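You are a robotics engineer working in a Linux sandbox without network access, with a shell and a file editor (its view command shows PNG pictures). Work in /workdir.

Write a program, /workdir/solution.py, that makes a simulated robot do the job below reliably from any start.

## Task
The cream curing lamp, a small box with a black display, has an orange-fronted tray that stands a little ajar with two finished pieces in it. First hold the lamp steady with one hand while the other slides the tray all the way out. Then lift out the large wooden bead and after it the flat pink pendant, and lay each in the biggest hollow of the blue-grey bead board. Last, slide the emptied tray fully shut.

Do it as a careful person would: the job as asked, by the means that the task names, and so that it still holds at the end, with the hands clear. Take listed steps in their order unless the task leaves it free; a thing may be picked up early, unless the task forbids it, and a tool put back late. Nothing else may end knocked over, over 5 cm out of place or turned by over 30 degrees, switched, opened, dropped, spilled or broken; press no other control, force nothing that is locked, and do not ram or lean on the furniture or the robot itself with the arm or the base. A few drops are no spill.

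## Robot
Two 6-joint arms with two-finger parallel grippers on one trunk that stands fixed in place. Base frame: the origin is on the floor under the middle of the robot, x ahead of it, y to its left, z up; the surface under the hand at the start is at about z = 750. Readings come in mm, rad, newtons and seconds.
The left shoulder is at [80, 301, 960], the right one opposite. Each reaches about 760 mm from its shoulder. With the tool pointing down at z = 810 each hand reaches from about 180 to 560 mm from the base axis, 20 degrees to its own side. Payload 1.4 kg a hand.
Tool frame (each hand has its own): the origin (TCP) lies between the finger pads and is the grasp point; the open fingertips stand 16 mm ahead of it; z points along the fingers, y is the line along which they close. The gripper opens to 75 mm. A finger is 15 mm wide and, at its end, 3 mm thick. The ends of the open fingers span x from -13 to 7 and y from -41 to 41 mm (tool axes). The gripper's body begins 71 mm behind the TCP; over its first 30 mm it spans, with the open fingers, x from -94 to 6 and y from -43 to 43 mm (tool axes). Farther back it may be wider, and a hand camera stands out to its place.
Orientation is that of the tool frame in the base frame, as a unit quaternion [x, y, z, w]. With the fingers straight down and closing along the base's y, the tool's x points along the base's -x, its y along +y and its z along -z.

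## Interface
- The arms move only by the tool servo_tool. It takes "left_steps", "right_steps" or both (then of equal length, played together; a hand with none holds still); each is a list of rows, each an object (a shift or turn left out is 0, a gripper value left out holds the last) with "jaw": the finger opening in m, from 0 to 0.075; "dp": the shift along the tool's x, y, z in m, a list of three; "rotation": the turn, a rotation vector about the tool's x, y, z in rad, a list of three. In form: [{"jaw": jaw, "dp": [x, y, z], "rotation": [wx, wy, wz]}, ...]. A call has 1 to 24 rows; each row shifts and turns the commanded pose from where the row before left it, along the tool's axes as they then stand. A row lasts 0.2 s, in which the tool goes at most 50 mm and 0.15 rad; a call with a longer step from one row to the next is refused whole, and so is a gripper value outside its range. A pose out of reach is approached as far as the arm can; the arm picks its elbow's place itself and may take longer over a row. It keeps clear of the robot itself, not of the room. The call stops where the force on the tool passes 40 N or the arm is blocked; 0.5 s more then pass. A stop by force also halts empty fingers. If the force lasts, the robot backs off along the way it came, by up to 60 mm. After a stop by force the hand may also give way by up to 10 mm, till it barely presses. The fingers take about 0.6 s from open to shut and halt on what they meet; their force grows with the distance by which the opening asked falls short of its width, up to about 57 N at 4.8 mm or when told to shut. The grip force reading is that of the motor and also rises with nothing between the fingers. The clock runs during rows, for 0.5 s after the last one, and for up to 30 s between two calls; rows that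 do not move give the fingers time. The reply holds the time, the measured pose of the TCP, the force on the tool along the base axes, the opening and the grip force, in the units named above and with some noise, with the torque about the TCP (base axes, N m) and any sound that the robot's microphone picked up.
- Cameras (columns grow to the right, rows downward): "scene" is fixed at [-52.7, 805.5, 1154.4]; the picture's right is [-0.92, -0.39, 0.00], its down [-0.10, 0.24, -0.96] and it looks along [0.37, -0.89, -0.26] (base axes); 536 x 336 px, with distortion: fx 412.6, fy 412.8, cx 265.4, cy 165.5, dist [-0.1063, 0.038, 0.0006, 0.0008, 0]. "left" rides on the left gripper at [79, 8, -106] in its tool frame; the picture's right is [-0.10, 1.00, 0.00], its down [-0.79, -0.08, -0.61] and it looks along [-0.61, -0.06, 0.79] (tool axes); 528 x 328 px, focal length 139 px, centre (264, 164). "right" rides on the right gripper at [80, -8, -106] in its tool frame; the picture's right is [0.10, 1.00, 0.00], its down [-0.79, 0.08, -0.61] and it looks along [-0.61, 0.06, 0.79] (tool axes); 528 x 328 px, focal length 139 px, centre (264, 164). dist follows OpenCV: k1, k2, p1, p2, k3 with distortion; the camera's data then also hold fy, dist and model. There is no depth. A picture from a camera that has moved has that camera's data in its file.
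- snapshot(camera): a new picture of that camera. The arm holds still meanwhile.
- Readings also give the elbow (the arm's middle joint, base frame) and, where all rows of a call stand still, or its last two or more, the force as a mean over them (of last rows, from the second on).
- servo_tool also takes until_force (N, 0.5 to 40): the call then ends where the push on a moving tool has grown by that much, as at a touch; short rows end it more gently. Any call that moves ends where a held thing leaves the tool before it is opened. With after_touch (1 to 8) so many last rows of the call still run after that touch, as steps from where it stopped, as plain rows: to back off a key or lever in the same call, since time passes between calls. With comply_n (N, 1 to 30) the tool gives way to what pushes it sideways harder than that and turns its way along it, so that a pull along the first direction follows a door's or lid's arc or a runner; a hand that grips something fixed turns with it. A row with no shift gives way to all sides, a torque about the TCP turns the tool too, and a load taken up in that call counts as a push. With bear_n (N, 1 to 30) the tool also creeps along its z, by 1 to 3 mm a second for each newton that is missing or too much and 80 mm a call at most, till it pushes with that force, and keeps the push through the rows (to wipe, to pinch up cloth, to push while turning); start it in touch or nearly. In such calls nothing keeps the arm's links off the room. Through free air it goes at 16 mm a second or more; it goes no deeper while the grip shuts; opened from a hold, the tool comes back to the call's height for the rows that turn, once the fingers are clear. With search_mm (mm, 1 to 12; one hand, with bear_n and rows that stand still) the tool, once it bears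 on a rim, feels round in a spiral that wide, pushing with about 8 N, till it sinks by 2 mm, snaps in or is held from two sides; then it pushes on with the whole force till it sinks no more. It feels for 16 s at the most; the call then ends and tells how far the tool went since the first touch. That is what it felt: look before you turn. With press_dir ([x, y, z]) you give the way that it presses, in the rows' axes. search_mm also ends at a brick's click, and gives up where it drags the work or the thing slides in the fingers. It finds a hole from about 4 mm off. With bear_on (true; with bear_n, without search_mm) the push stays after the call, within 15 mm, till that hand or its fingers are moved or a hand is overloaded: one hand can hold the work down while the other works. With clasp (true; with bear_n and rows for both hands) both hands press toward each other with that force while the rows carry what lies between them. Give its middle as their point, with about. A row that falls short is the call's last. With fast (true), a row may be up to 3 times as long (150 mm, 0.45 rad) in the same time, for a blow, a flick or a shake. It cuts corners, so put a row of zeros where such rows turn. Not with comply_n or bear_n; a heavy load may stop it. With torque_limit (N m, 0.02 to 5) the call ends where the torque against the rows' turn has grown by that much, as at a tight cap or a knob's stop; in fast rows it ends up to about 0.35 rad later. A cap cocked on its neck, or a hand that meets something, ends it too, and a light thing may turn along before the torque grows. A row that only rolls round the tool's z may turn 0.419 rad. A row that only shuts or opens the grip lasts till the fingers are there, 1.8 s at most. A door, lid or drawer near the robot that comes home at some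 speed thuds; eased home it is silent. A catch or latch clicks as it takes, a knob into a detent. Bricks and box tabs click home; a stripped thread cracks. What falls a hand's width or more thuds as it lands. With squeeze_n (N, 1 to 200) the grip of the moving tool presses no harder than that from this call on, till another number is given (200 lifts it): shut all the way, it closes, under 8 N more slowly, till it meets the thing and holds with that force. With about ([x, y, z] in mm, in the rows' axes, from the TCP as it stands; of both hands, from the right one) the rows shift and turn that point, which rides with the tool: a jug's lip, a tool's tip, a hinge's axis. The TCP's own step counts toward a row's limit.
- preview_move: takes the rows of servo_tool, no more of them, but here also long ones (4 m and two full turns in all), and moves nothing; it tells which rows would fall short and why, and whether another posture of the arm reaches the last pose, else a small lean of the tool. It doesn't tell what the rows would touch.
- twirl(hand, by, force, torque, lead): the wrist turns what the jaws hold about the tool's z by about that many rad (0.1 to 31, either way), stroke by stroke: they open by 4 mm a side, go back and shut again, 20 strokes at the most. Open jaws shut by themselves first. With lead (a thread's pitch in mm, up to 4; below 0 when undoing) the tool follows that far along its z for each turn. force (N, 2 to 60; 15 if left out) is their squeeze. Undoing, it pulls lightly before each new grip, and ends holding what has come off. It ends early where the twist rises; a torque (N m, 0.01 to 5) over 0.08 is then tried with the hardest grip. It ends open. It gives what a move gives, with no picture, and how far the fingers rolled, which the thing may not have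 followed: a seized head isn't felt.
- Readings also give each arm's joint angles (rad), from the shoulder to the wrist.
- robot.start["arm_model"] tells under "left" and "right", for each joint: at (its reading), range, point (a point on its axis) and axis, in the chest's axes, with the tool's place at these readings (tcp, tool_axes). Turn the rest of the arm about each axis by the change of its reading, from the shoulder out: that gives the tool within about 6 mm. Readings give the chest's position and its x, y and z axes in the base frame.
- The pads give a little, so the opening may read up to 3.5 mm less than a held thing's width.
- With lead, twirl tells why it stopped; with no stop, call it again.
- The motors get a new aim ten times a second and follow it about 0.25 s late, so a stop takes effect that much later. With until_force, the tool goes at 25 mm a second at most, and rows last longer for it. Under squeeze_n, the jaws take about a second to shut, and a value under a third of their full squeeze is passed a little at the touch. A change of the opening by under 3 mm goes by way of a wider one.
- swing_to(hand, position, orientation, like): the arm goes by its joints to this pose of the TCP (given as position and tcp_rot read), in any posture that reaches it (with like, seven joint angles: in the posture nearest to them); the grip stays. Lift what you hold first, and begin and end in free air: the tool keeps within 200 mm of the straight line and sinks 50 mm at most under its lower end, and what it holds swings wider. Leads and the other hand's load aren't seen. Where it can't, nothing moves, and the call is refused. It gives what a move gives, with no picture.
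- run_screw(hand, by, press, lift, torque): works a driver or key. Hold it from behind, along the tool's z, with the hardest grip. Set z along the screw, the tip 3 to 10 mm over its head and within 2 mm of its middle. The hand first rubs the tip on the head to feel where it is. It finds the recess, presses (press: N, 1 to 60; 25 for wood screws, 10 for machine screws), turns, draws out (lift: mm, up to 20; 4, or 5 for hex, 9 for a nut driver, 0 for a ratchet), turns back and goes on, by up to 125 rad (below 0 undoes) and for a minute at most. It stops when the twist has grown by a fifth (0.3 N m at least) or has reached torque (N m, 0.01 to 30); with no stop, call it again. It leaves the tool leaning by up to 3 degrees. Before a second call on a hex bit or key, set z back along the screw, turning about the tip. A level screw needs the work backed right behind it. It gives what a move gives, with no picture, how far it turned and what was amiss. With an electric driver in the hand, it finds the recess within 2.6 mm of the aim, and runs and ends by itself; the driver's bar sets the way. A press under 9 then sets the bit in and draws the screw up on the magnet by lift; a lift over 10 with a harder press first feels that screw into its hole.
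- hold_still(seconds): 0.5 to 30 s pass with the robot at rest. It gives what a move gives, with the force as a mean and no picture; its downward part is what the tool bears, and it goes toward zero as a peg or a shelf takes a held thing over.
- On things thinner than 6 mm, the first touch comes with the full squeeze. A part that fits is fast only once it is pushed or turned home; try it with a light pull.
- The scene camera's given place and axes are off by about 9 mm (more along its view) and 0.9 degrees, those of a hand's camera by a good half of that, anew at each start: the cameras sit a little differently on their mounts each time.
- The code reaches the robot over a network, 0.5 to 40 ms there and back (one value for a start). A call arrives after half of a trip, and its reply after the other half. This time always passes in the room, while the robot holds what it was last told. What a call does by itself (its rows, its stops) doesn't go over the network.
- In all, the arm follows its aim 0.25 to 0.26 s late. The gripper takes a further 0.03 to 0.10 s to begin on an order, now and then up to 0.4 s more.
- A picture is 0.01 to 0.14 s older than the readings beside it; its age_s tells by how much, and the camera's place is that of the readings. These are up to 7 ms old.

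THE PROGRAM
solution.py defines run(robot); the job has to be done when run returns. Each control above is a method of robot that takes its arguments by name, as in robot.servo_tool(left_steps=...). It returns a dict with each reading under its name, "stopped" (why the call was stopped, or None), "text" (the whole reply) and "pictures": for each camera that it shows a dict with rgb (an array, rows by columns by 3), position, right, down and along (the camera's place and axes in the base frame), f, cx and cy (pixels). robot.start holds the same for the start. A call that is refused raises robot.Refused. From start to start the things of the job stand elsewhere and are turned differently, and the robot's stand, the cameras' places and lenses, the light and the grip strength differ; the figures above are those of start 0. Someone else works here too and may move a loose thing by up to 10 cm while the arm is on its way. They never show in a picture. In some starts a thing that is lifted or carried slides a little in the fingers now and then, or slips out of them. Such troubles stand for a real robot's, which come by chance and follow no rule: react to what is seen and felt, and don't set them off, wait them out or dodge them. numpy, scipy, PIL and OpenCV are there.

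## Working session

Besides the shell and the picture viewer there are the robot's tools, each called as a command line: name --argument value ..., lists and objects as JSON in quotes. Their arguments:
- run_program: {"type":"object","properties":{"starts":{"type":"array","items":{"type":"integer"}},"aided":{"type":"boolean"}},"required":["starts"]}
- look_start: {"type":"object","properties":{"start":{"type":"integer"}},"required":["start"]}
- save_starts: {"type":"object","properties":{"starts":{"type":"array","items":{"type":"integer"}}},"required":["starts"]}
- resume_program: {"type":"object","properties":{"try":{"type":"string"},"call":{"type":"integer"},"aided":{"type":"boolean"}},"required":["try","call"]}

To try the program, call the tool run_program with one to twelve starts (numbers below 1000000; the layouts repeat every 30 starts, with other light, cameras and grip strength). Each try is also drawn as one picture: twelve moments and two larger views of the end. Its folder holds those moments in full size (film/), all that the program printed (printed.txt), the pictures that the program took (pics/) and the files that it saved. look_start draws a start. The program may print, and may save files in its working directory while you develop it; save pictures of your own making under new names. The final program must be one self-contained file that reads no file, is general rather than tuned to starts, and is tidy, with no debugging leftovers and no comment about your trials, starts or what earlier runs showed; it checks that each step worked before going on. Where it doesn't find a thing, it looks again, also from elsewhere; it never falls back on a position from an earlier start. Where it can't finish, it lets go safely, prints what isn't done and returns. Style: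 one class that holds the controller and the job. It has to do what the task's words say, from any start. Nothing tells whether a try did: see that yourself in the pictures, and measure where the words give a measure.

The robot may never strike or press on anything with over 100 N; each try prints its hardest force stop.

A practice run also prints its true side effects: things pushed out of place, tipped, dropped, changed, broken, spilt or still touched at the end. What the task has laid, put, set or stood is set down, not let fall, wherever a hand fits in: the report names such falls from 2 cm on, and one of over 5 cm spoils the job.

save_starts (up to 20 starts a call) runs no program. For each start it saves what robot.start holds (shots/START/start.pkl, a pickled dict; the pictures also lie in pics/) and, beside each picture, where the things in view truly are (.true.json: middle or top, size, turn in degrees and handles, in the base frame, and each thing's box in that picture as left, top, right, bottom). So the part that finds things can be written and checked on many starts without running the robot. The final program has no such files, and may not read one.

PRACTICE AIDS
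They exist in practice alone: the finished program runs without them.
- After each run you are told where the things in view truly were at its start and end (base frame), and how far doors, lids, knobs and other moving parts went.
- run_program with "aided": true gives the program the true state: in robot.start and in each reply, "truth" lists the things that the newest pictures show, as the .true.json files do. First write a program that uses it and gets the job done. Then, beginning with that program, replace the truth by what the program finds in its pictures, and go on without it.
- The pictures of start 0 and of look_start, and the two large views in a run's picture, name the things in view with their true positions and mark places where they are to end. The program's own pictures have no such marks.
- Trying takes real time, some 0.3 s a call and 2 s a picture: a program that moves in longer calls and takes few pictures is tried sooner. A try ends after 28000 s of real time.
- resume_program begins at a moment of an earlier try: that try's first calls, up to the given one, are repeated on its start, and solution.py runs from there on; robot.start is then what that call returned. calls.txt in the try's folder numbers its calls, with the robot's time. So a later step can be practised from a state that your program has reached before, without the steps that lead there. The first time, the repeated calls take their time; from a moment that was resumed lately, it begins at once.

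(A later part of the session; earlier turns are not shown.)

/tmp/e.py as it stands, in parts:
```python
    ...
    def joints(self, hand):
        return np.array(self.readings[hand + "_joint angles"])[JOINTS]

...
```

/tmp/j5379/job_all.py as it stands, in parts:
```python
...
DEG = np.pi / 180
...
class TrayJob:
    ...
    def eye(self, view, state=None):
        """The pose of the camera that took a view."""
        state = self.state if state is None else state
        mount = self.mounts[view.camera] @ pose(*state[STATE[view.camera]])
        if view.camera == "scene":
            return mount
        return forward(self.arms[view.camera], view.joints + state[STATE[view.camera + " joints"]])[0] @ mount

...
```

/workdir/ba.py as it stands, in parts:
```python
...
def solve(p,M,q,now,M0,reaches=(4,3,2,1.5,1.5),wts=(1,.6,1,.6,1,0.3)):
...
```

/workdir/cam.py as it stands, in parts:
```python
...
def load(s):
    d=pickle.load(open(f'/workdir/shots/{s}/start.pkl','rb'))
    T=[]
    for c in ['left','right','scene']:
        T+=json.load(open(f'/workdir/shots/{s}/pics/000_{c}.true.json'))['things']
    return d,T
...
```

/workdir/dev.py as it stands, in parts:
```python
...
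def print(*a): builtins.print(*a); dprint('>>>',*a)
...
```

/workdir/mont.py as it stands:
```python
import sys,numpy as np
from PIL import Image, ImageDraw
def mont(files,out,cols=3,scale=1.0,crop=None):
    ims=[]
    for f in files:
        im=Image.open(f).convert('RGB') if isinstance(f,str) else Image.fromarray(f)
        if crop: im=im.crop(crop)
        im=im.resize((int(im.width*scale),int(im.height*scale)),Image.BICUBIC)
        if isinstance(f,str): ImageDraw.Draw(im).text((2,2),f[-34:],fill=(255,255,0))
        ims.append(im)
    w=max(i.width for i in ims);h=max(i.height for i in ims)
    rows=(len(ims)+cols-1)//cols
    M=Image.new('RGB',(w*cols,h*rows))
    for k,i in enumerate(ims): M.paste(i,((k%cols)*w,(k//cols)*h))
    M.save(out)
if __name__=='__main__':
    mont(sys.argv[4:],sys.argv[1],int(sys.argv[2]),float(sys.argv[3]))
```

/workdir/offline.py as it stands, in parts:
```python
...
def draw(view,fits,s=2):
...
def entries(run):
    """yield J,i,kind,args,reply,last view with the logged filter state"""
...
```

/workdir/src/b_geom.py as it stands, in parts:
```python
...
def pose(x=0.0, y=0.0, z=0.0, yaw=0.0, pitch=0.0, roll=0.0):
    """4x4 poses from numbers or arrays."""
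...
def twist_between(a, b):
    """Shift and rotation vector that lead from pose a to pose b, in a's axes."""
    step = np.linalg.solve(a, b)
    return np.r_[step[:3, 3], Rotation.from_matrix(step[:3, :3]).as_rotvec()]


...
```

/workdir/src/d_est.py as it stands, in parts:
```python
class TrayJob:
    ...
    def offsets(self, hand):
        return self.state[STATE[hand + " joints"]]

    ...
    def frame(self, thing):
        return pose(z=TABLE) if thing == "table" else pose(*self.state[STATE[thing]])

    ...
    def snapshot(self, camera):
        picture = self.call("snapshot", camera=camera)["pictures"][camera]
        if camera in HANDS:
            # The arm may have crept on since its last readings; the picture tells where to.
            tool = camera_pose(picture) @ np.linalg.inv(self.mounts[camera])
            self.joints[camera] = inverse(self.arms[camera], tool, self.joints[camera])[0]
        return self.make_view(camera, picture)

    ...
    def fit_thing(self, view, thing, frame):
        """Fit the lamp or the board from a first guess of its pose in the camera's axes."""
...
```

View /tmp/b.png

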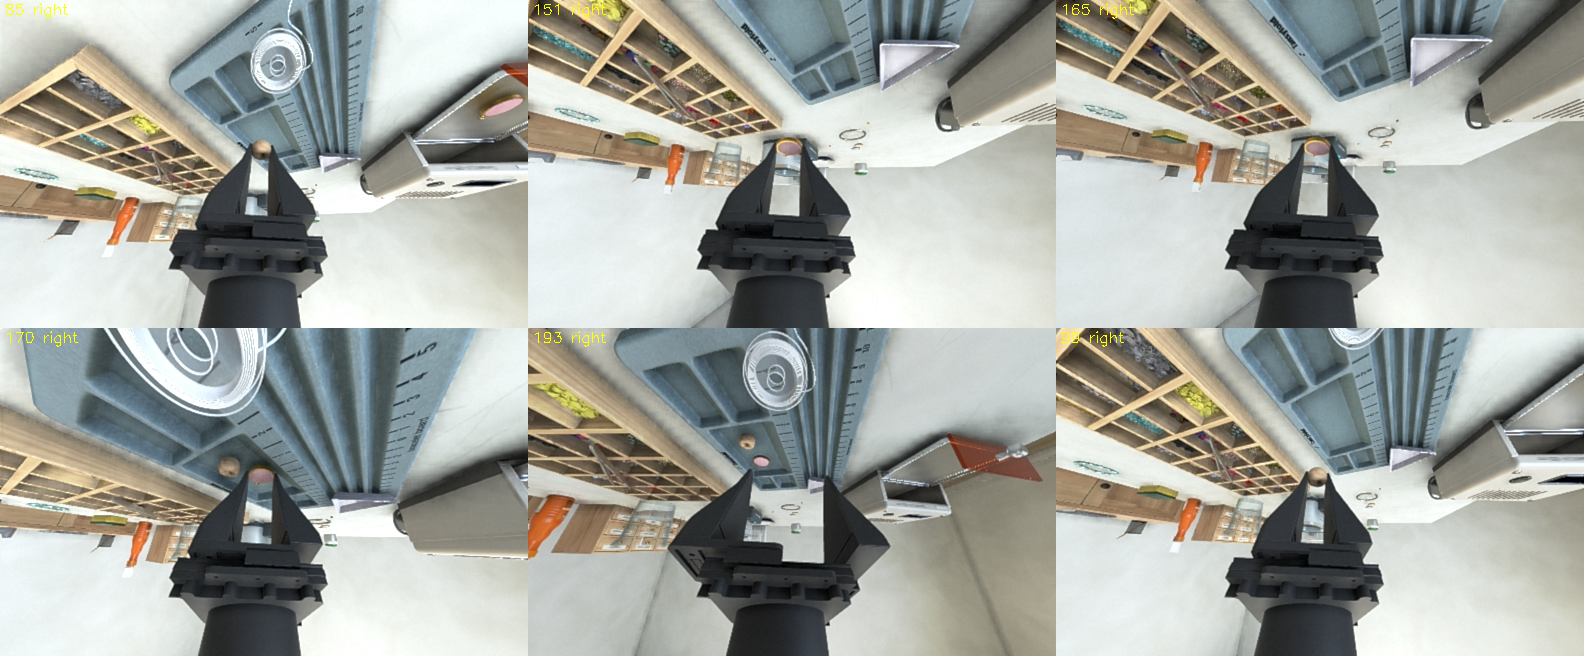

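View /tmp/a.png

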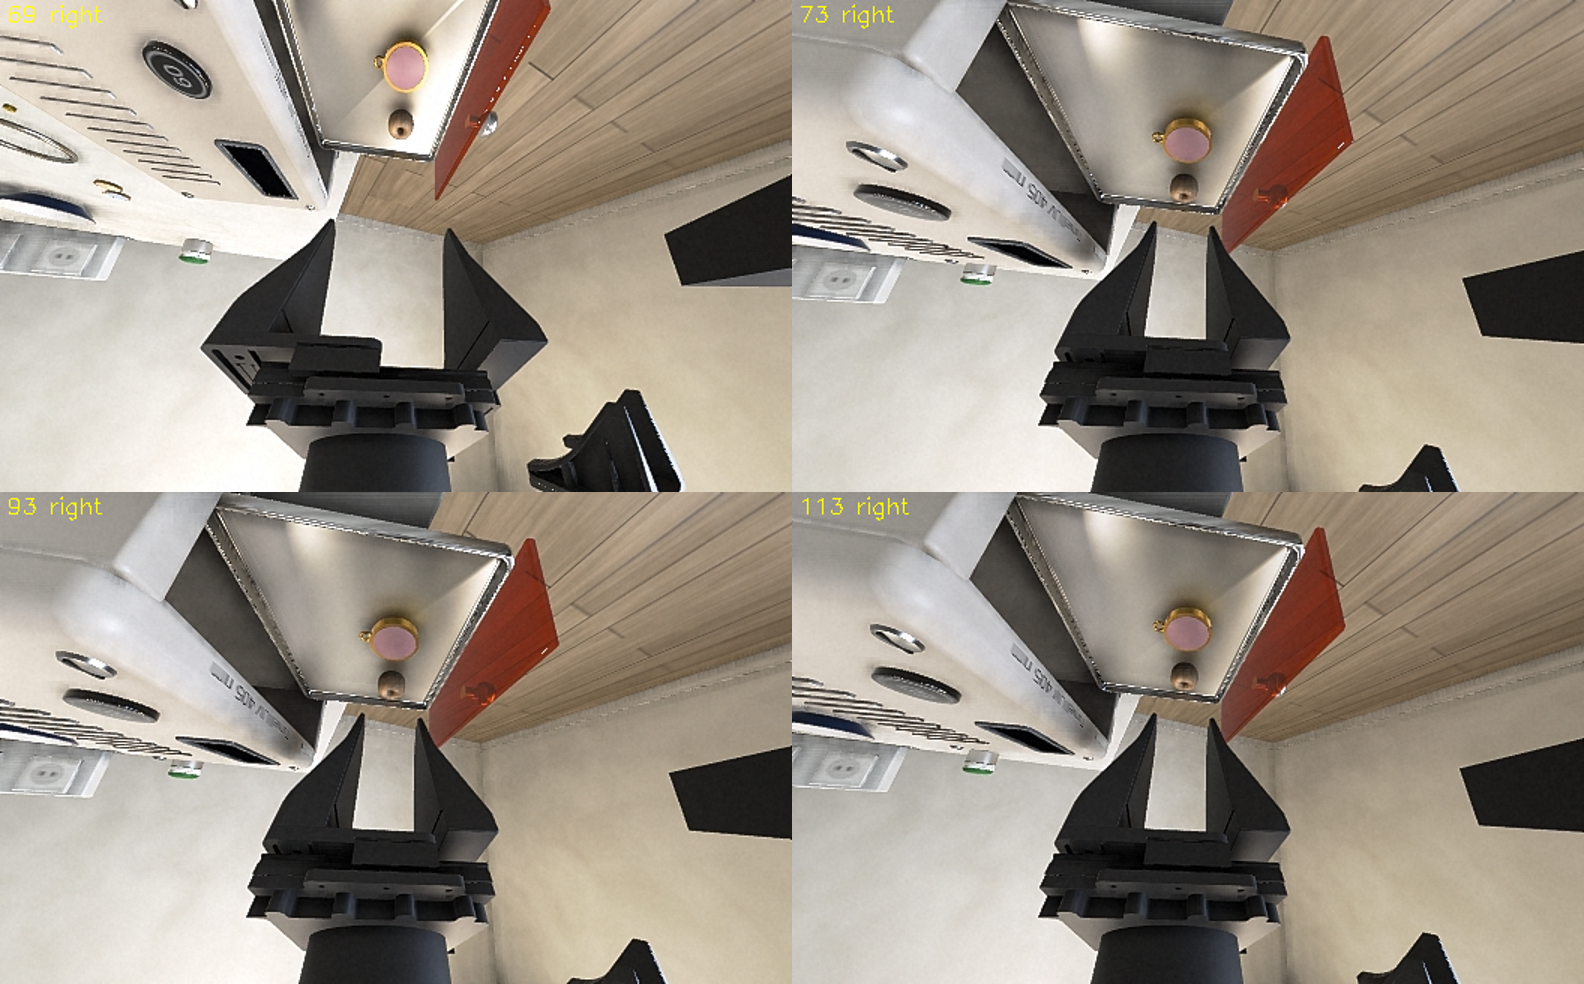

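```bash
cd /workdir && cat > t42.py <<'EOF'
from offline import *
run=sys.argv[1]; idx=[int(a) for a in sys.argv[3:]]; thing=sys.argv[2]; ims=[]
for J,i,n,k,r,v in entries(run):
    if i in idx:
        pred=np.linalg.solve(J.eye(v),J.frame(thing))
        best=None
        for p in np.arange(-.15,.16,.05):
          for ro in np.arange(-.15,.16,.05):
            f=J.fit_thing(v,thing,pose(pitch=p,roll=ro)@pred)
            if best is None or f.support>best.support: best,bp=f,(p,ro)
        d=twist_between(np.linalg.inv(pred),np.linalg.inv(best.frame))
        print(i,'q',J.joints[v.camera]/DEG,'off',J.offsets(v.camera)/DEG,'best %.2f %d %.2f'%(best.quality,best.support,best.likeness),np.round(bp,2),'cam shift',d[:3],'turn',d[3:]/DEG)
        ims+=[draw(v,[(thing,SimpleNamespace(frame=pred,travel=None))],1.5),draw(v,[(thing,best)],1.5)]
    if i>max(idx): break
mont(ims,'/tmp/a.png',2,1)
EOF
python3 t42.py 020_start14 board 85 99 151 170 193
```

```text
85 q [ 10.8  58.5  43.9  52.8  86.  -13.8] off [ 1.1 -0.3  0.1 -3.4 -1.3  4.4] best 0.31 26 0.24 [-0.1 -0.1] cam shift [ 7.3  9.8 -0.2] turn [10.4  4.   6.3]
99 q [ 11.   60.2  40.9  54.2  86.4 -13.9] off [ 1.1 -0.3  0.1 -3.4 -1.3  4.4] best 0.84 74 0.54 [0.1 0. ] cam shift [-1.  -2.7 -2.7] turn [-0.5 -0.2 -0.4]
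151 q [15.2 68.4 28.6 52.1 91.9 -4.2] off [ 1.1  0.2 -0.9 -2.8 -1.7  4. ] best 0.88 42 0.00 [0.  0.1] cam shift [-5.  19.3  4. ] turn [-5.6  0.7  0.2]
170 q [15.1 66.6 47.7 36.5 91.5 -4. ] off [ 1.1  0.3 -0.9 -2.8 -1.7  4. ] best 0.23 18 0.09 [0.  0.1] cam shift [ 0.3  7.3 -8.1] turn [-0.9 -1.5  0.7]
193 q [ 13.2  54.7  51.1  44.1  77.5 -25.9] off [ 1.1  0.2 -0.9 -2.9 -1.7  4. ] best 0.28 21 0.09 [-0.1 -0.1] cam shift [16.7  4.4 -1.9] turn [3.3 3.6 0.1]
```

View /tmp/a.png

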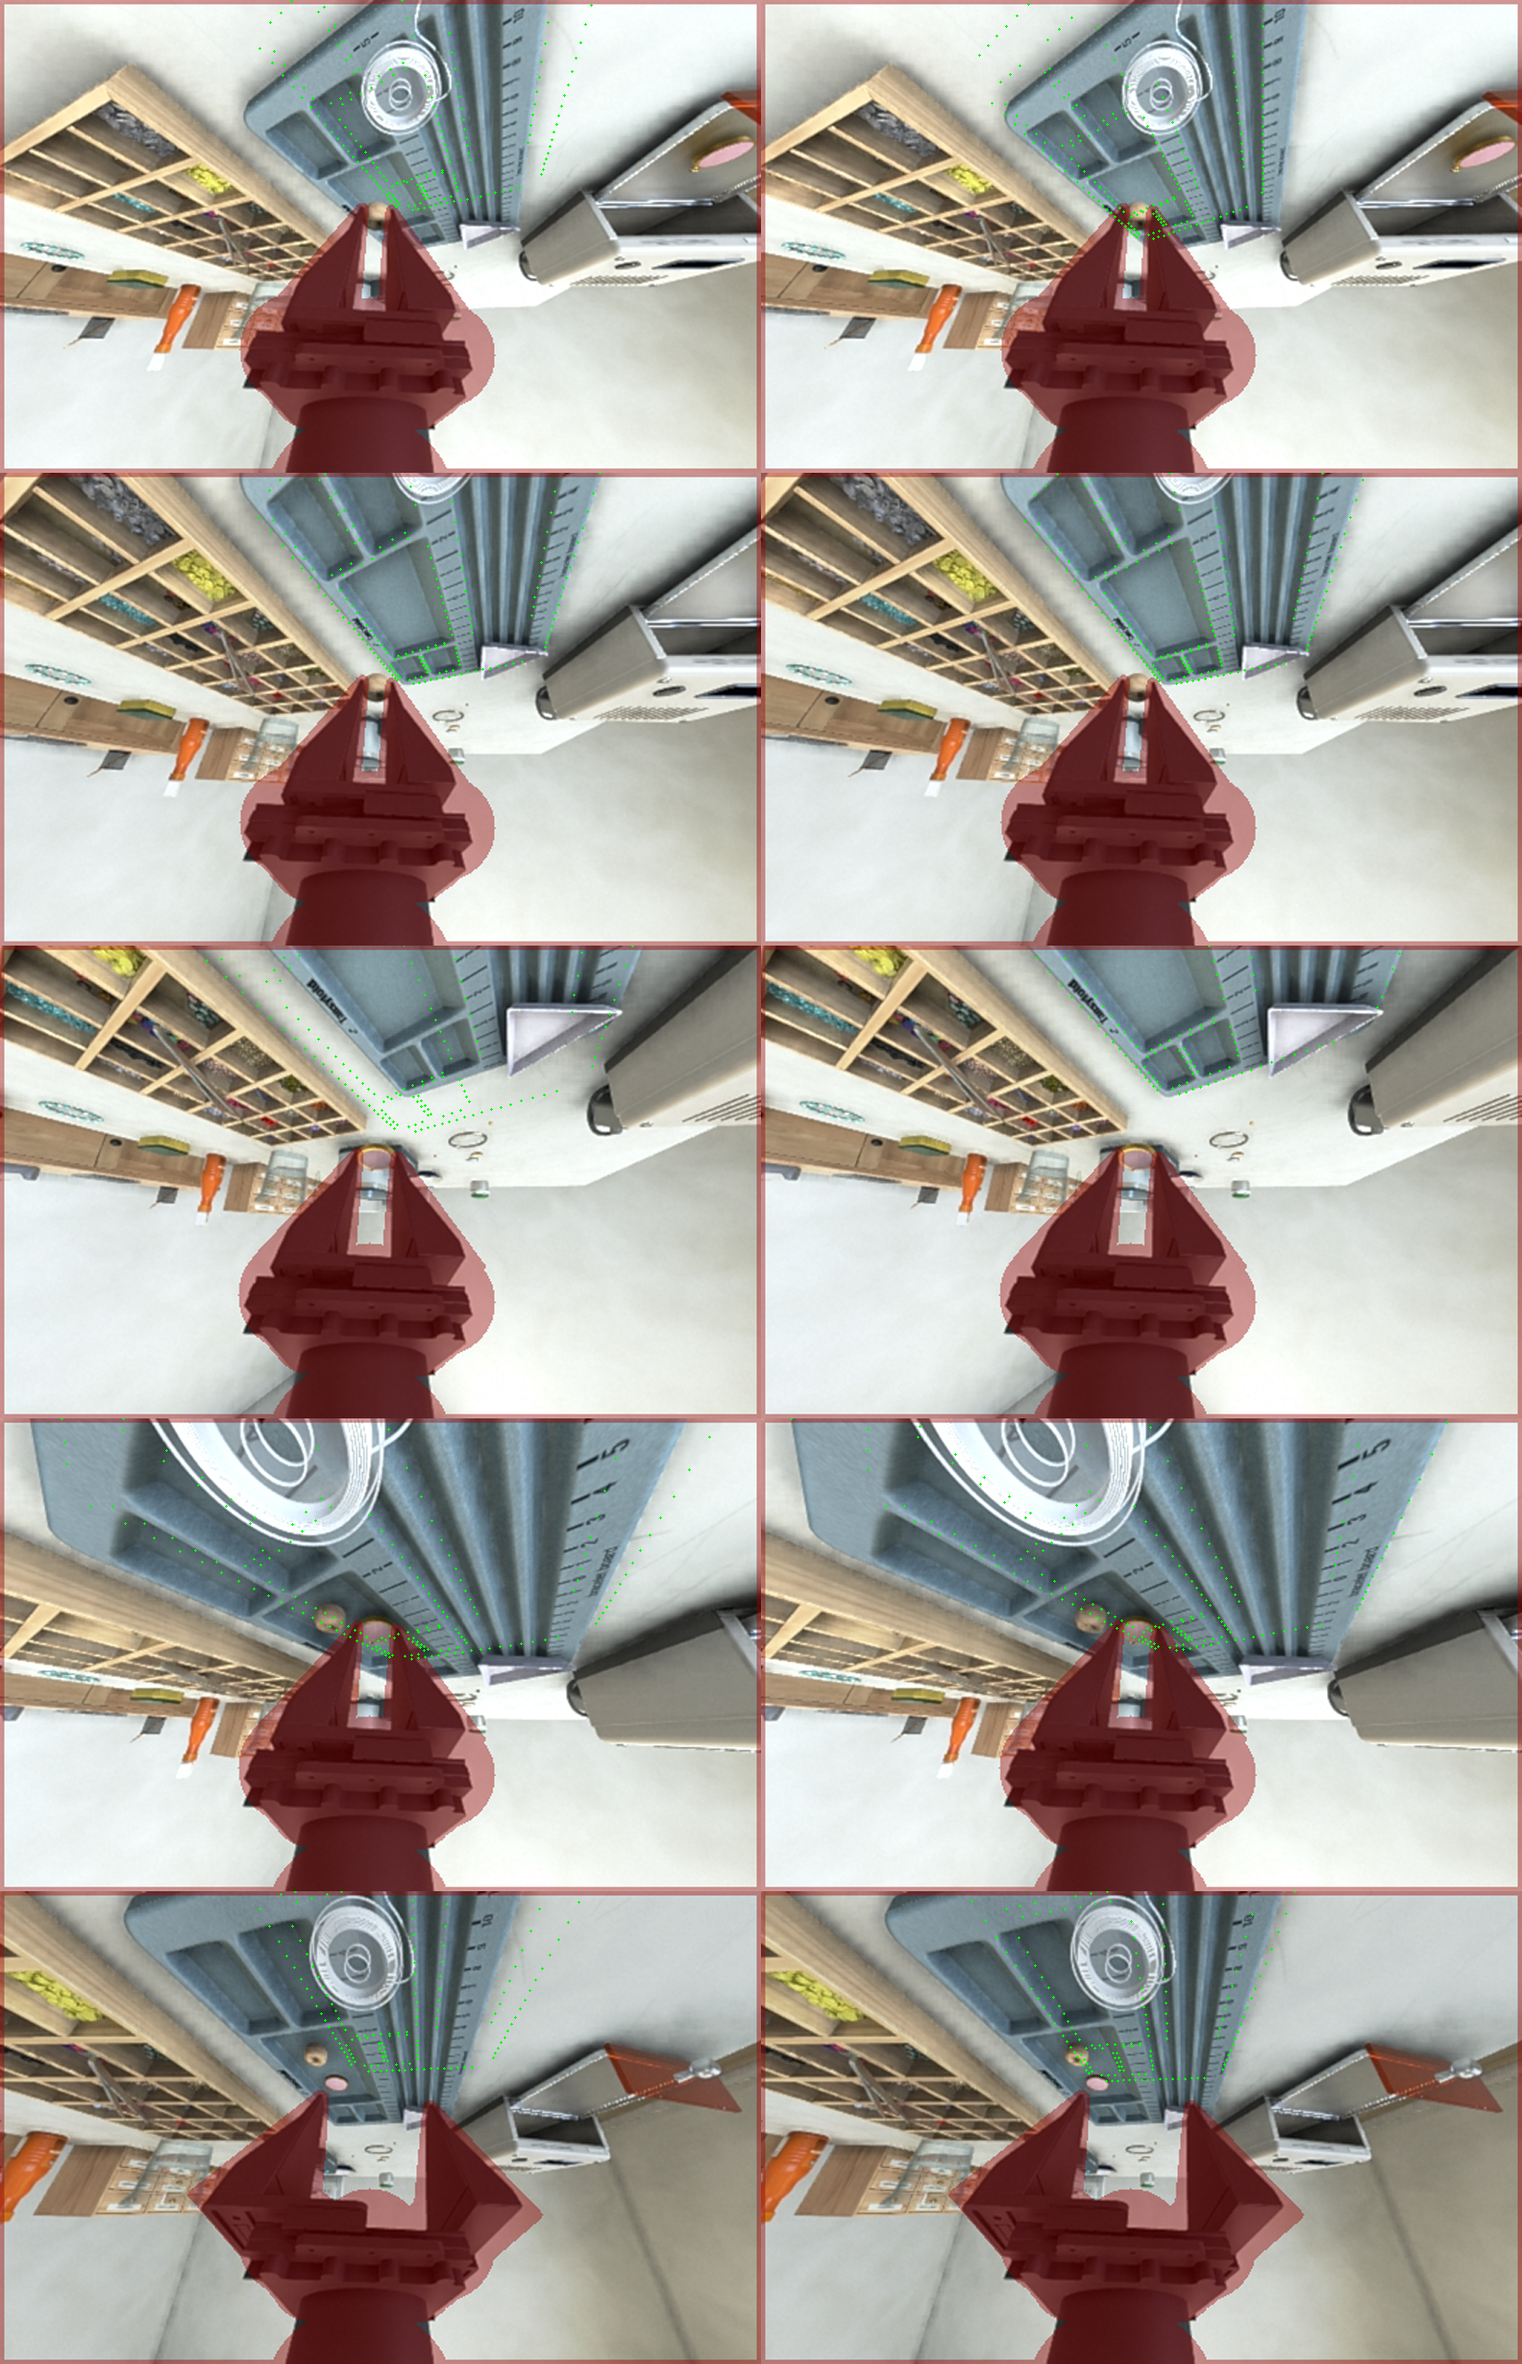

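```bash
cd /workdir && python3 - <<'EOF'
import pickle,numpy as np
np.set_printoptions(suppress=True,precision=1,linewidth=200)
log=pickle.load(open('runs/020_start14/log.pkl','rb'))
for i in [*range(81,101),*range(148,152),*range(162,172),*range(186,200)]:
    n,k,r=log[i]
    if n in('servo_tool','hold_still'): print(i,n,list(k)[0],len(list(k.values())[0]) if n=='servo_tool' else '',r['time_s'],r['right_position'],np.degrees(r['right_joint angles']),r['right_contact_force'])
    if n=='snapshot':
        p=r['pictures'][k['camera']]; print(i,n,k['camera'],p.get('age_s'),p['position'],p['along'])
EOF
```

```text
81 servo_tool right_steps 6 106.8 [433.2, 65.6, 797.2] [45.3 64.7  0.  46.3 55.5 94.2  5.2] [2.5, 0.6, -1.5]
82 servo_tool right_steps 8 108.9 [430.3, 63.2, 855.9] [45.4 67.5  0.  27.4 73.5 94.3  5.3] [4.0, 4.4, 0.1]
83 servo_tool right_steps 2 110.2 [424.4, 56.8, 850.1] [45.4 71.8  0.  20.1 79.6 94.3  5.3] [2.3, 1.2, -1.9]
84 servo_tool right_steps 14 113.7 [609.7, -194.4, 867.8] [ 10.8  58.5   0.   43.9  52.8  86.  -13.8] [-13.5, -1.9, -1.9]
85 snapshot right 0.035 [ 506.  -248.9  930.4] [ 0.8  0.4 -0.5]
87 snapshot scene 0.053 [ 252.  -583.1 1475.4] [ 0.2  0.7 -0.7]
89 snapshot left 0.044 [ 171.3  370.  1082. ] [ 0.6  0.4 -0.7]
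91 hold_still seconds  117.3 [611.6, -194.6, 868.5] [ 10.7  58.8   0.   43.2  52.8  86.  -13.9] [-11.0, -1.5, -1.5]
92 servo_tool right_steps 20 122.0 [234.0, -423.0, 994.0] [-33.3  -8.3   0.  108.4  74.4  91.4  -4.1] [3.2, -2.1, 1.3]
93 servo_tool left_steps 23 127.1 [233.8, -422.9, 993.9] [-33.3  -8.3   0.  108.4  74.5  91.4  -4.1] [3.0, -1.0, 0.7]
94 snapshot left 0.041 [421.7   5.2 959.7] [ 0.7 -0.6 -0.3]
97 servo_tool left_steps 23 132.6 [233.6, -422.8, 993.8] [-33.3  -8.3   0.  108.5  74.5  91.4  -4.1] [1.7, -1.5, 1.0]
98 servo_tool right_steps 21 137.3 [612.6, -192.3, 866.3] [ 11.   60.2   0.   40.9  54.2  86.4 -13.9] [-2.0, -0.4, 0.1]
99 snapshot right 0.019 [ 509.4 -246.7  929.9] [ 0.8  0.4 -0.5]
148 servo_tool right_steps 5 180.7 [449.8, 32.5, 795.9] [41.3 53.9  0.  68.1 38.4 91.7 -3.9] [1.2, 2.1, -2.7]
149 servo_tool right_steps 8 182.8 [450.5, 32.2, 862.8] [41.3 50.6  0.  58.6 51.6 91.6 -3.9] [-1.1, -0.3, -1.9]
150 servo_tool right_steps 11 185.7 [642.7, -151.2, 858.0] [15.2 68.4  0.  28.6 52.1 91.9 -4.2] [9.9, 2.9, 1.6]
151 snapshot right 0.023 [ 527.7 -193.3  909.6] [ 0.9  0.3 -0.4]
163 servo_tool left_steps 23 205.1 [228.9, -419.6, 987.4] [-33.2  -9.    0.  110.6  73.7  91.5  -4. ] [-0.1, -0.4, -2.2]
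164 servo_tool right_steps 23 210.2 [643.1, -150.0, 857.6] [15.3 68.9  0.  27.8 52.5 91.9 -4.3] [7.9, 2.4, 1.9]
165 snapshot right 0.02 [ 528.4 -192.3  909. ] [ 0.9  0.3 -0.4]
167 snapshot scene 0.037 [ 252.  -583.1 1475.4] [ 0.2  0.7 -0.7]
169 servo_tool right_steps 7 212.9 [631.0, -154.3, 787.8] [15.1 66.6  0.  47.7 36.5 91.5 -4. ] [-9.1, -1.5, 0.5]
170 snapshot right 0.046 [ 517.7 -195.9  842.1] [ 0.9  0.3 -0.4]
186 servo_tool right_steps 1 221.9 [642.0, -150.2, 764.6] [15.2 70.3  0.  46.3 32.3 91.6 -4.2] [-5.9, -1.7, 0.4]
188 servo_tool right_steps 1 222.8 [641.9, -150.1, 764.7] [15.2 70.2  0.  46.4 32.2 91.6 -4.2] [-1.5, 0.1, -0.4]
189 servo_tool right_steps 4 224.1 [642.8, -150.6, 781.9] [15.1 68.7  0.  45.4 34.5 91.7 -3.9] [2.4, 0.2, -2.4]
190 servo_tool right_steps 9 226.5 [641.0, -150.8, 843.3] [15.1 70.4  0.  27.5 52.5 91.5 -4. ] [14.1, 4.1, -0.5]
191 servo_tool right_steps 2 227.7 [634.5, -153.1, 841.4] [15.  74.3  0.  19.5 59.2 91.5 -3.9] [-2.2, -0.6, -2.1]
192 servo_tool right_steps 10 230.4 [614.6, -152.3, 875.3] [ 13.2  54.7   0.   51.1  44.1  77.5 -25.9] [-13.4, -3.0, -3.1]
193 snapshot right 0.033 [ 526.  -239.   922.4] [ 0.7  0.7 -0.3]
198 servo_tool right_steps 11 233.8 [578.0, -119.8, 917.9] [ 22.6  50.1   0.   49.4  52.8 106.1  18.6] [-0.5, -1.4, -0.7]
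199 snapshot right 0.05 [ 455.5 -120.8  968.1] [ 0.9  0.  -0.4]
```

```bash
cd /workdir && python3 - <<'EOF'
import pickle,numpy as np
np.set_printoptions(suppress=True,precision=1,linewidth=200)
log=pickle.load(open('runs/020_start14/log.pkl','rb'))
for i,(n,k,r) in enumerate(log):
    if 'right_position' in r: pos,F=r['right_position'],r['right_contact_force']
    if n=='snapshot' and 80<i<200:
        o=[(t['name'][-7:],t['centre']) for t in r['truth'] if t['name'] in('large wooden bead','resin pendant','near bead board') and t['centre'][1]<100 and t['centre'][0]<720]
        print(i,k['camera'],pos,F,o)
print(log[85][2]['text']); print({k:v for k,v in log[85][2]['pictures']['right'].items() if k!='rgb'})
EOF
ls runs/020_start14/pics | head -40
```

```text
85 right [609.7, -194.4, 867.8] [-13.5, -1.9, -1.9] [('en bead', [572.0, -198.0, 827.0]), ('pendant', [448.0, 46.0, 766.0]), ('d board', [594.0, -138.0, 757.0])]
87 scene [609.7, -194.4, 867.8] [-13.5, -1.9, -1.9] [('en bead', [587.0, -195.0, 843.0]), ('pendant', [448.0, 46.0, 766.0]), ('d board', [594.0, -138.0, 757.0])]
89 left [609.7, -194.4, 867.8] [-13.5, -1.9, -1.9] [('en bead', [603.0, -193.0, 860.0]), ('pendant', [448.0, 46.0, 766.0]), ('d board', [594.0, -138.0, 757.0])]
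94 left [233.8, -422.9, 993.9] [3.0, -1.0, 0.7] [('en bead', [233.0, -431.0, 985.0]), ('pendant', [448.0, 46.0, 766.0]), ('d board', [594.0, -138.0, 757.0])]
99 right [612.6, -192.3, 866.3] [-2.0, -0.4, 0.1] [('en bead', [609.0, -192.0, 862.0]), ('pendant', [448.0, 46.0, 766.0]), ('d board', [594.0, -138.0, 757.0])]
102 right [612.2, -190.8, 801.7] [1.0, -0.1, 1.5] [('en bead', [611.0, -190.0, 798.0]), ('pendant', [448.0, 46.0, 766.0]), ('d board', [594.0, -138.0, 757.0])]
120 right [569.3, -232.8, 873.8] [2.1, 0.2, -1.6] [('en bead', [611.0, -188.0, 761.0]), ('pendant', [448.0, 46.0, 766.0]), ('d board', [594.0, -138.0, 757.0])]
126 right [451.5, -10.7, 871.8] [3.8, 1.8, 0.4] [('en bead', [611.0, -188.0, 761.0]), ('pendant', [448.0, 46.0, 766.0]), ('d board', [594.0, -138.0, 757.0])]
133 right [449.6, 32.9, 866.5] [6.7, 5.5, 0.0] [('en bead', [611.0, -188.0, 761.0]), ('pendant', [448.0, 46.0, 766.0]), ('d board', [594.0, -138.0, 757.0])]
137 right [447.9, 33.9, 814.2] [2.9, 3.2, 1.7] [('en bead', [611.0, -188.0, 761.0]), ('pendant', [448.0, 46.0, 766.0]), ('d board', [594.0, -138.0, 757.0])]
151 right [642.7, -151.2, 858.0] [9.9, 2.9, 1.6] [('en bead', [611.0, -188.0, 761.0]), ('pendant', [661.0, -143.0, 882.0]), ('d board', [594.0, -138.0, 757.0])]
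153 scene [642.7, -151.2, 858.0] [9.9, 2.9, 1.6] [('en bead', [611.0, -188.0, 761.0]), ('pendant', [648.0, -147.0, 861.0]), ('d board', [594.0, -138.0, 757.0])]
155 left [642.7, -151.2, 858.0] [9.9, 2.9, 1.6] [('en bead', [611.0, -188.0, 761.0]), ('pendant', [638.0, -149.0, 846.0]), ('d board', [594.0, -138.0, 757.0])]
160 left [228.7, -419.6, 986.8] [-0.6, 0.8, -2.7] [('en bead', [611.0, -188.0, 761.0]), ('pendant', [230.0, -430.0, 971.0]), ('d board', [594.0, -138.0, 757.0])]
165 right [643.1, -150.0, 857.6] [7.9, 2.4, 1.9] [('en bead', [611.0, -188.0, 761.0]), ('pendant', [664.0, -144.0, 887.0]), ('d board', [594.0, -138.0, 757.0])]
167 scene [643.1, -150.0, 857.6] [7.9, 2.4, 1.9] [('en bead', [611.0, -188.0, 761.0]), ('pendant', [656.0, -146.0, 873.0]), ('d board', [594.0, -138.0, 757.0])]
170 right [631.0, -154.3, 787.8] [-9.1, -1.5, 0.5] [('en bead', [611.0, -188.0, 761.0]), ('pendant', [616.0, -155.0, 762.0]), ('d board', [594.0, -138.0, 757.0])]
172 right [631.0, -154.3, 787.8] [-9.1, -1.5, 0.5] [('en bead', [611.0, -188.0, 761.0]), ('pendant', [623.0, -153.0, 770.0]), ('d board', [594.0, -138.0, 757.0])]
174 scene [631.0, -154.3, 787.8] [-9.1, -1.5, 0.5] [('en bead', [611.0, -188.0, 761.0]), ('pendant', [641.0, -148.0, 788.0]), ('d board', [594.0, -138.0, 757.0])]
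193 right [614.6, -152.3, 875.3] [-13.4, -3.0, -3.1] [('en bead', [611.0, -188.0, 761.0]), ('pendant', [647.0, -147.0, 756.0]), ('d board', [594.0, -138.0, 757.0])]
199 right [578.0, -119.8, 917.9] [-0.5, -1.4, -0.7] [('en bead', [611.0, -188.0, 761.0]), ('pendant', [647.0, -147.0, 756.0]), ('d board', [594.0, -138.0, 757.0])]
taken
{'position': array([ 506. , -248.9,  930.4]), 'right': array([-0.5,  0.9, -0.1]), 'down': array([0.4, 0.3, 0.9]), 'along': array([ 0.8,  0.4, -0.5]), 'f': 139.4, 'cx': 264.0, 'cy': 164.0, 'age_s': 0.035}
000_left.json
000_left.png
000_right.json
000_right.png
000_scene.json
000_scene.png
006_right.json
006_right.png
009_right.json
009_right.png
014_left.json
014_left.png
016_left.json
016_left.png
019_left.json
019_left.png
026_right.json
026_right.png
028_right.json
028_right.png
047_left.json
047_left.png
050_left.json
050_left.png
056_right.json
056_right.png
058_right.json
058_right.png
073_right.json
073_right.png
074_scene.json
074_scene.png
075_left.json
075_left.png
080_left.json
080_left.png
084_right.json
084_right.png
087_right.json
087_right.png
```

```bash
cd /workdir && cat > solution.py <<'EOF'
import numpy as np, time
np.set_printoptions(suppress=True,precision=2,linewidth=200)
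def run(robot):
    for i in range(14):
        r=robot.snapshot(camera='right')
        p=r['pictures']['right']
        print('snap',p['age_s'],np.round(p['position'],1),[t['centre'] for t in r['truth'] if t['name']=='large wooden bead'])
        time.sleep(0.03*i)
        if i%4==3:
            r=robot.hold_still(seconds=0.5 if i<8 else 5)
            print(r['time_s'],r['right_position'],np.degrees(r['right_joint angles']),r['right_contact_force'],r['right_torque'])
EOF
```

```text
(no output)
```

resume_program --try "020_start14" --call 55 --aided true

```text
start 14: the program ran to its end; ended at 124 s after 17 calls; force stops 0; side effects: uv lamp plug tipped; wood bead is still touched; picture: runs/027_start14/film.png
truly, at the start (base frame, mm): uv resin lamp middle [535.0, 115.0, 790.0], turned -59.0 degrees; uv lamp tray middle [499.0, 93.0, 768.0], slid to 20.0 (shut 0.0, open 95.0); large wooden bead middle [488.0, 112.0, 771.0], turned -59.0 degrees; near bead board big well top [630.0, -165.0, 754.0], turned -126.0 degrees; resin pendant middle [511.0, 83.0, 766.0], turned -59.0 degrees; hair claw jaw middle [425.0, -320.0, 767.0], turned to -0.0 degrees (shut 0.0, open 38.0); clear elastic spool middle [521.0, -207.0, 770.0], turned -126.0 degrees; lid middle [304.0, -410.0, 815.0], turned -135.0 degrees; orange segment hair claw middle [427.0, -318.0, 757.0], turned -135.0 degrees; cotton drawstring pouch middle [426.0, -331.0, 752.0], its own corners [[416.0, -254.0, 756.0], [348.0, -325.0, 756.0], [427.0, -404.0, 750.0], [494.0, -344.0, 752.0]], 100% lying open; uv lamp start key middle [530.0, 65.0, 829.0], slid to -0.0 (shut 0.0, open 2.0); jar of blue pony beads middle [304.0, -410.0, 784.0], turned -135.0 degrees; near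 bead board middle [594.0, -138.0, 757.0], turned -126.0 degrees; pouch drawstring middle [407.0, -401.0, 752.0]; lid middle [251.0, -463.0, 815.0], turned -135.0 degrees; white triangle scoop middle [615.0, -37.0, 770.0], turned 80.0 degrees
truly, at the end (base frame, mm): uv resin lamp middle [536.0, 115.0, 790.0], turned -60.0 degrees; uv lamp tray middle [435.0, 56.0, 768.0], slid to 94.2 (shut 0.0, open 95.0); large wooden bead middle [610.0, -192.0, 868.0], turned -76.0 degrees; near bead board big well top [630.0, -165.0, 754.0], turned -126.0 degrees; resin pendant middle [448.0, 46.0, 766.0], turned -59.0 degrees; near bead board middle [594.0, -138.0, 757.0], turned -126.0 degrees; clear elastic spool middle [521.0, -207.0, 770.0], turned -126.0 degrees; white triangle scoop middle [615.0, -37.0, 770.0], turned 80.0 degrees; acrylic heart bead middle [760.0, -339.0, 757.0], turned -145.0 degrees; hair claw jaw middle [425.0, -320.0, 767.0], turned to -0.0 degrees (shut 0.0, open 38.0); long steel tweezers middle [813.0, -319.0, 780.0], turned 2.0 degrees; acrylic heart bead middle [766.0, -346.0, 757.0], turned -135.0 degrees; acrylic heart bead middle [762.0, -354.0, 757.0], turned -125.0 degrees; outline heart bead middle [692.0, -400.0, 756.0], turned -105.0 degrees; cotton drawstring pouch middle [426.0, -331.0, 752.0], its own corners [[416.0, -254.0, 756.0], [348.0, -325.0, 756.0], [427.0, -404.0, 750.0], [494.0, -344.0, 752.0]], 100% lying open; outline heart bead middle [683.0, -409.0, 756.0], turned -135.0 degrees
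truly, parts that move: uv lamp tray slides from 0 (shut) to 95 (open) mm: 20 at the start, 20 to 94.3 on the way, 94.2 at the end; hair claw jaw turns from 0 (shut) to 38 (open) degrees: -0 at the start, -0 to -0 on the way, -0 at the end; uv lamp start key slides from 0 (shut) to 2 (open) mm: -0 at the start, -0 to -0 on the way, -0 at the end
snap 0.026 [ 510.8 -248.7  933. ] [[578.0, -197.0, 832.0]]
snap 0.023 [ 510.3 -248.8  932.3] [[578.0, -197.0, 832.0]]
snap 0.029 [ 509.4 -248.9  932. ] [[578.0, -197.0, 832.0]]
snap 0.019 [ 508.3 -248.9  931.9] [[579.0, -197.0, 834.0]]
114.8 [613.1, -194.2, 870.4] [ 10.77  58.9    0.    42.63  53.    86.17 -13.98] [-11.4, -2.2, -2.4] [0.01, -0.07, -0.04]
snap 0.034 [ 509.5 -248.6  932.5] [[609.0, -192.0, 868.0]]
snap 0.051 [ 509.6 -248.6  932.6] [[609.0, -192.0, 868.0]]
snap 0.02 [ 509.6 -248.6  932.6] [[609.0, -192.0, 868.0]]
snap 0.043 [ 509.6 -248.6  932.6] [[609.0, -192.0, 868.0]]
116.6 [613.4, -194.2, 870.8] [ 10.77  59.01   0.    42.51  53.    86.17 -13.98] [-11.9, -2.4, -1.2] [-0.02, -0.06, -0.02]
snap 0.045 [ 509.7 -248.6  932.7] [[609.0, -192.0, 868.0]]
snap 0.037 [ 509.7 -248.7  932.7] [[609.0, -192.0, 868.0]]
snap 0.026 [ 509.7 -248.7  932.7] [[609.0, -192.0, 868.0]]
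snap 0.045 [ 509.7 -248.7  932.7] [[609.0, -192.0, 868.0]]
123.3 [614.1, -194.2, 871.0] [ 10.77  59.01   0.    42.4   53.    86.17 -13.98] [-11.2, -1.7, -1.4] [-0.04, -0.05, -0.08]
snap 0.049 [ 510.  -248.8  932.8] [[610.0, -192.0, 868.0]]
snap 0.038 [ 510.  -248.8  932.8] [[610.0, -192.0, 868.0]]
```

```bash
cd /workdir && cat > solution.py <<'EOF'
import numpy as np, time, pickle
np.set_printoptions(suppress=True,precision=2,linewidth=200)
def run(robot):
    out=[]
    for i in range(12):
        r=robot.snapshot(camera='scene')
        p=r['pictures']['scene']; out.append(p['rgb'])
        print('snap',p['age_s'],[t['centre'] for t in r['truth'] if t['name']=='large wooden bead'])
        time.sleep(0.1)
    r=robot.hold_still(seconds=0.5)
    print(r['time_s'],r['right_position'],np.degrees(r['right_joint angles']),r['right_contact_force'],r['right_torque'])
    pickle.dump(out,open('scenes.pkl','wb'))
EOF
```

```text
(no output)
```

resume_program --try "020_start14" --call 55 --aided true

```text
start 14: the program ran to its end; ended at 116 s after 13 calls; force stops 0; side effects: uv lamp plug tipped; wood bead is still touched; picture: runs/028_start14/film.png
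truly, at the start (base frame, mm): uv resin lamp middle [535.0, 115.0, 790.0], turned -59.0 degrees; uv lamp tray middle [499.0, 93.0, 768.0], slid to 20.0 (shut 0.0, open 95.0); large wooden bead middle [488.0, 112.0, 771.0], turned -59.0 degrees; near bead board big well top [630.0, -165.0, 754.0], turned -126.0 degrees; resin pendant middle [511.0, 83.0, 766.0], turned -59.0 degrees; hair claw jaw middle [425.0, -320.0, 767.0], turned to -0.0 degrees (shut 0.0, open 38.0); clear elastic spool middle [521.0, -207.0, 770.0], turned -126.0 degrees; lid middle [304.0, -410.0, 815.0], turned -135.0 degrees; orange segment hair claw middle [427.0, -318.0, 757.0], turned -135.0 degrees; cotton drawstring pouch middle [426.0, -331.0, 752.0], its own corners [[416.0, -254.0, 756.0], [348.0, -325.0, 756.0], [427.0, -404.0, 750.0], [494.0, -344.0, 752.0]], 100% lying open; uv lamp start key middle [530.0, 65.0, 829.0], slid to -0.0 (shut 0.0, open 2.0); jar of blue pony beads middle [304.0, -410.0, 784.0], turned -135.0 degrees; near bead board middle [594.0, -138.0, 757.0], turned -126.0 degrees; pouch drawstring middle [407.0, -401.0, 752.0]; lid middle [251.0, -463.0, 815.0], turned -135.0 degrees; white triangle scoop middle [615.0, -37.0, 770.0], turned 80.0 degrees
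truly, at the end (base frame, mm): uv resin lamp middle [536.0, 115.0, 790.0], turned -60.0 degrees; uv lamp tray middle [435.0, 56.0, 768.0], slid to 94.2 (shut 0.0, open 95.0); large wooden bead middle [609.0, -192.0, 868.0], turned -82.0 degrees; near bead board big well top [630.0, -165.0, 754.0], turned -126.0 degrees; resin pendant middle [448.0, 46.0, 766.0], turned -59.0 degrees; near bead board middle [594.0, -138.0, 757.0], turned -126.0 degrees; clear elastic spool middle [521.0, -207.0, 770.0], turned -126.0 degrees; white triangle scoop middle [615.0, -37.0, 770.0], turned 80.0 degrees; acrylic heart bead middle [760.0, -339.0, 757.0], turned -145.0 degrees; hair claw jaw middle [425.0, -320.0, 767.0], turned to -0.0 degrees (shut 0.0, open 38.0); long steel tweezers middle [813.0, -319.0, 780.0], turned 2.0 degrees; acrylic heart bead middle [766.0, -346.0, 757.0], turned -135.0 degrees; outline heart bead middle [692.0, -400.0, 756.0], turned -105.0 degrees; acrylic heart bead middle [762.0, -354.0, 757.0], turned -125.0 degrees; cotton drawstring pouch middle [426.0, -331.0, 752.0], its own corners [[416.0, -254.0, 756.0], [348.0, -325.0, 756.0], [427.0, -404.0, 750.0], [494.0, -344.0, 752.0]], 100% lying open; outline heart bead middle [683.0, -409.0, 756.0], turned -135.0 degrees
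truly, parts that move: uv lamp tray slides from 0 (shut) to 95 (open) mm: 20 at the start, 20 to 94.2 on the way, 94.2 at the end; hair claw jaw turns from 0 (shut) to 38 (open) degrees: -0 at the start, -0 to -0 on the way, -0 at the end; uv lamp start key slides from 0 (shut) to 2 (open) mm: -0 at the start, -0 to -0 on the way, -0 at the end; tweezer arm turns from 0 (shut) to 8 (open) degrees: -0 at the start, -0 to -0 on the way, -0 at the end
snap 0.049 [[578.0, -197.0, 832.0]]
snap 0.045 [[578.0, -197.0, 833.0]]
snap 0.055 [[582.0, -196.0, 837.0]]
snap 0.051 [[586.0, -196.0, 842.0]]
snap 0.037 [[591.0, -195.0, 846.0]]
snap 0.023 [[593.0, -194.0, 849.0]]
snap 0.043 [[595.0, -194.0, 850.0]]
snap 0.029 [[598.0, -194.0, 854.0]]
snap 0.038 [[601.0, -193.0, 858.0]]
snap 0.035 [[605.0, -192.0, 863.0]]
snap 0.054 [[608.0, -192.0, 866.0]]
snap 0.03 [[609.0, -192.0, 868.0]]
116.0 [613.8, -194.2, 870.9] [ 10.77  58.9    0.    42.51  53.    86.17 -13.98] [-11.6, -1.7, -2.5] [-0.02, -0.06, -0.07]
```

```bash
cd /workdir && python3 - <<'EOF'
import pickle,numpy as np,cv2
from mont import mont
S=pickle.load(open('runs/028_start14/scenes.pkl','rb'))
a,b=S[0],S[-1]
d=np.dstack([a.mean(2),b.mean(2),b.mean(2)]).astype(np.uint8)
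mont([a,b,d],'/tmp/a.png',2,1.5)
log=pickle.load(open('runs/020_start14/log.pkl','rb'))
np.set_printoptions(suppress=True,precision=3,linewidth=200)
for i in (83,84,150):
    print(i)
    for r in log[i][1]['right_steps']: print(np.array(r['dp'])*1000,np.array(r['rotation']))
EOF
```

```text
83
[ 3.408 -0.307  0.216] [ 0.002  0.025 -0.002]
[-0.992 -0.283 -4.841] [ 0.  0. -0.]
84
[ 4.916 -5.897  5.333] [-0.002  0.024 -0.001]
[-5.758 -9.279 -4.988] [-0.005 -0.024  0.01 ]
[ -9.66  -15.847  -7.286] [-0.003 -0.04   0.015]
[-12.082 -21.812  -9.075] [-0.    -0.051  0.019]
[-12.665 -27.368  -9.054] [ 0.004 -0.056  0.022]
[-10.708 -32.238  -6.67 ] [ 0.009 -0.051  0.023]
[ -6.095 -35.903  -2.286] [ 0.014 -0.038  0.023]
[  0.234 -37.663   2.746] [ 0.016 -0.021  0.023]
[  6.431 -36.94    6.768] [ 0.016 -0.005  0.023]
[ 10.619 -33.612   8.714] [0.013 0.006 0.021]
[ 11.839 -28.071   8.495] [0.01  0.01  0.019]
[ 11.478 -20.799   8.436] [0.005 0.013 0.015]
[  7.854 -12.751   5.683] [0.003 0.009 0.01 ]
[ 2.726 -4.299  1.945] [0.001 0.003 0.003]
150
[ 4.366 -4.133 11.894] [0.002 0.022 0.008]
[ -3.877 -14.373   3.153] [ 0.01  -0.009  0.026]
[ -6.314 -23.094   3.785] [ 0.017 -0.017  0.04 ]
[ -7.351 -30.226   4.911] [ 0.023 -0.022  0.051]
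[ -7.459 -35.171   5.672] [ 0.027 -0.024  0.058]
[ -6.833 -37.379   5.984] [ 0.03  -0.025  0.06 ]
[ -5.752 -36.501   5.803] [ 0.03  -0.024  0.056]
[ -4.48  -32.471   5.144] [ 0.028 -0.021  0.049]
[ -3.192 -25.551   4.062] [ 0.023 -0.016  0.038]
[ -1.939 -16.318   2.63 ] [ 0.015 -0.01   0.024]
[-0.671 -5.604  0.926] [ 0.005 -0.003  0.008]
```

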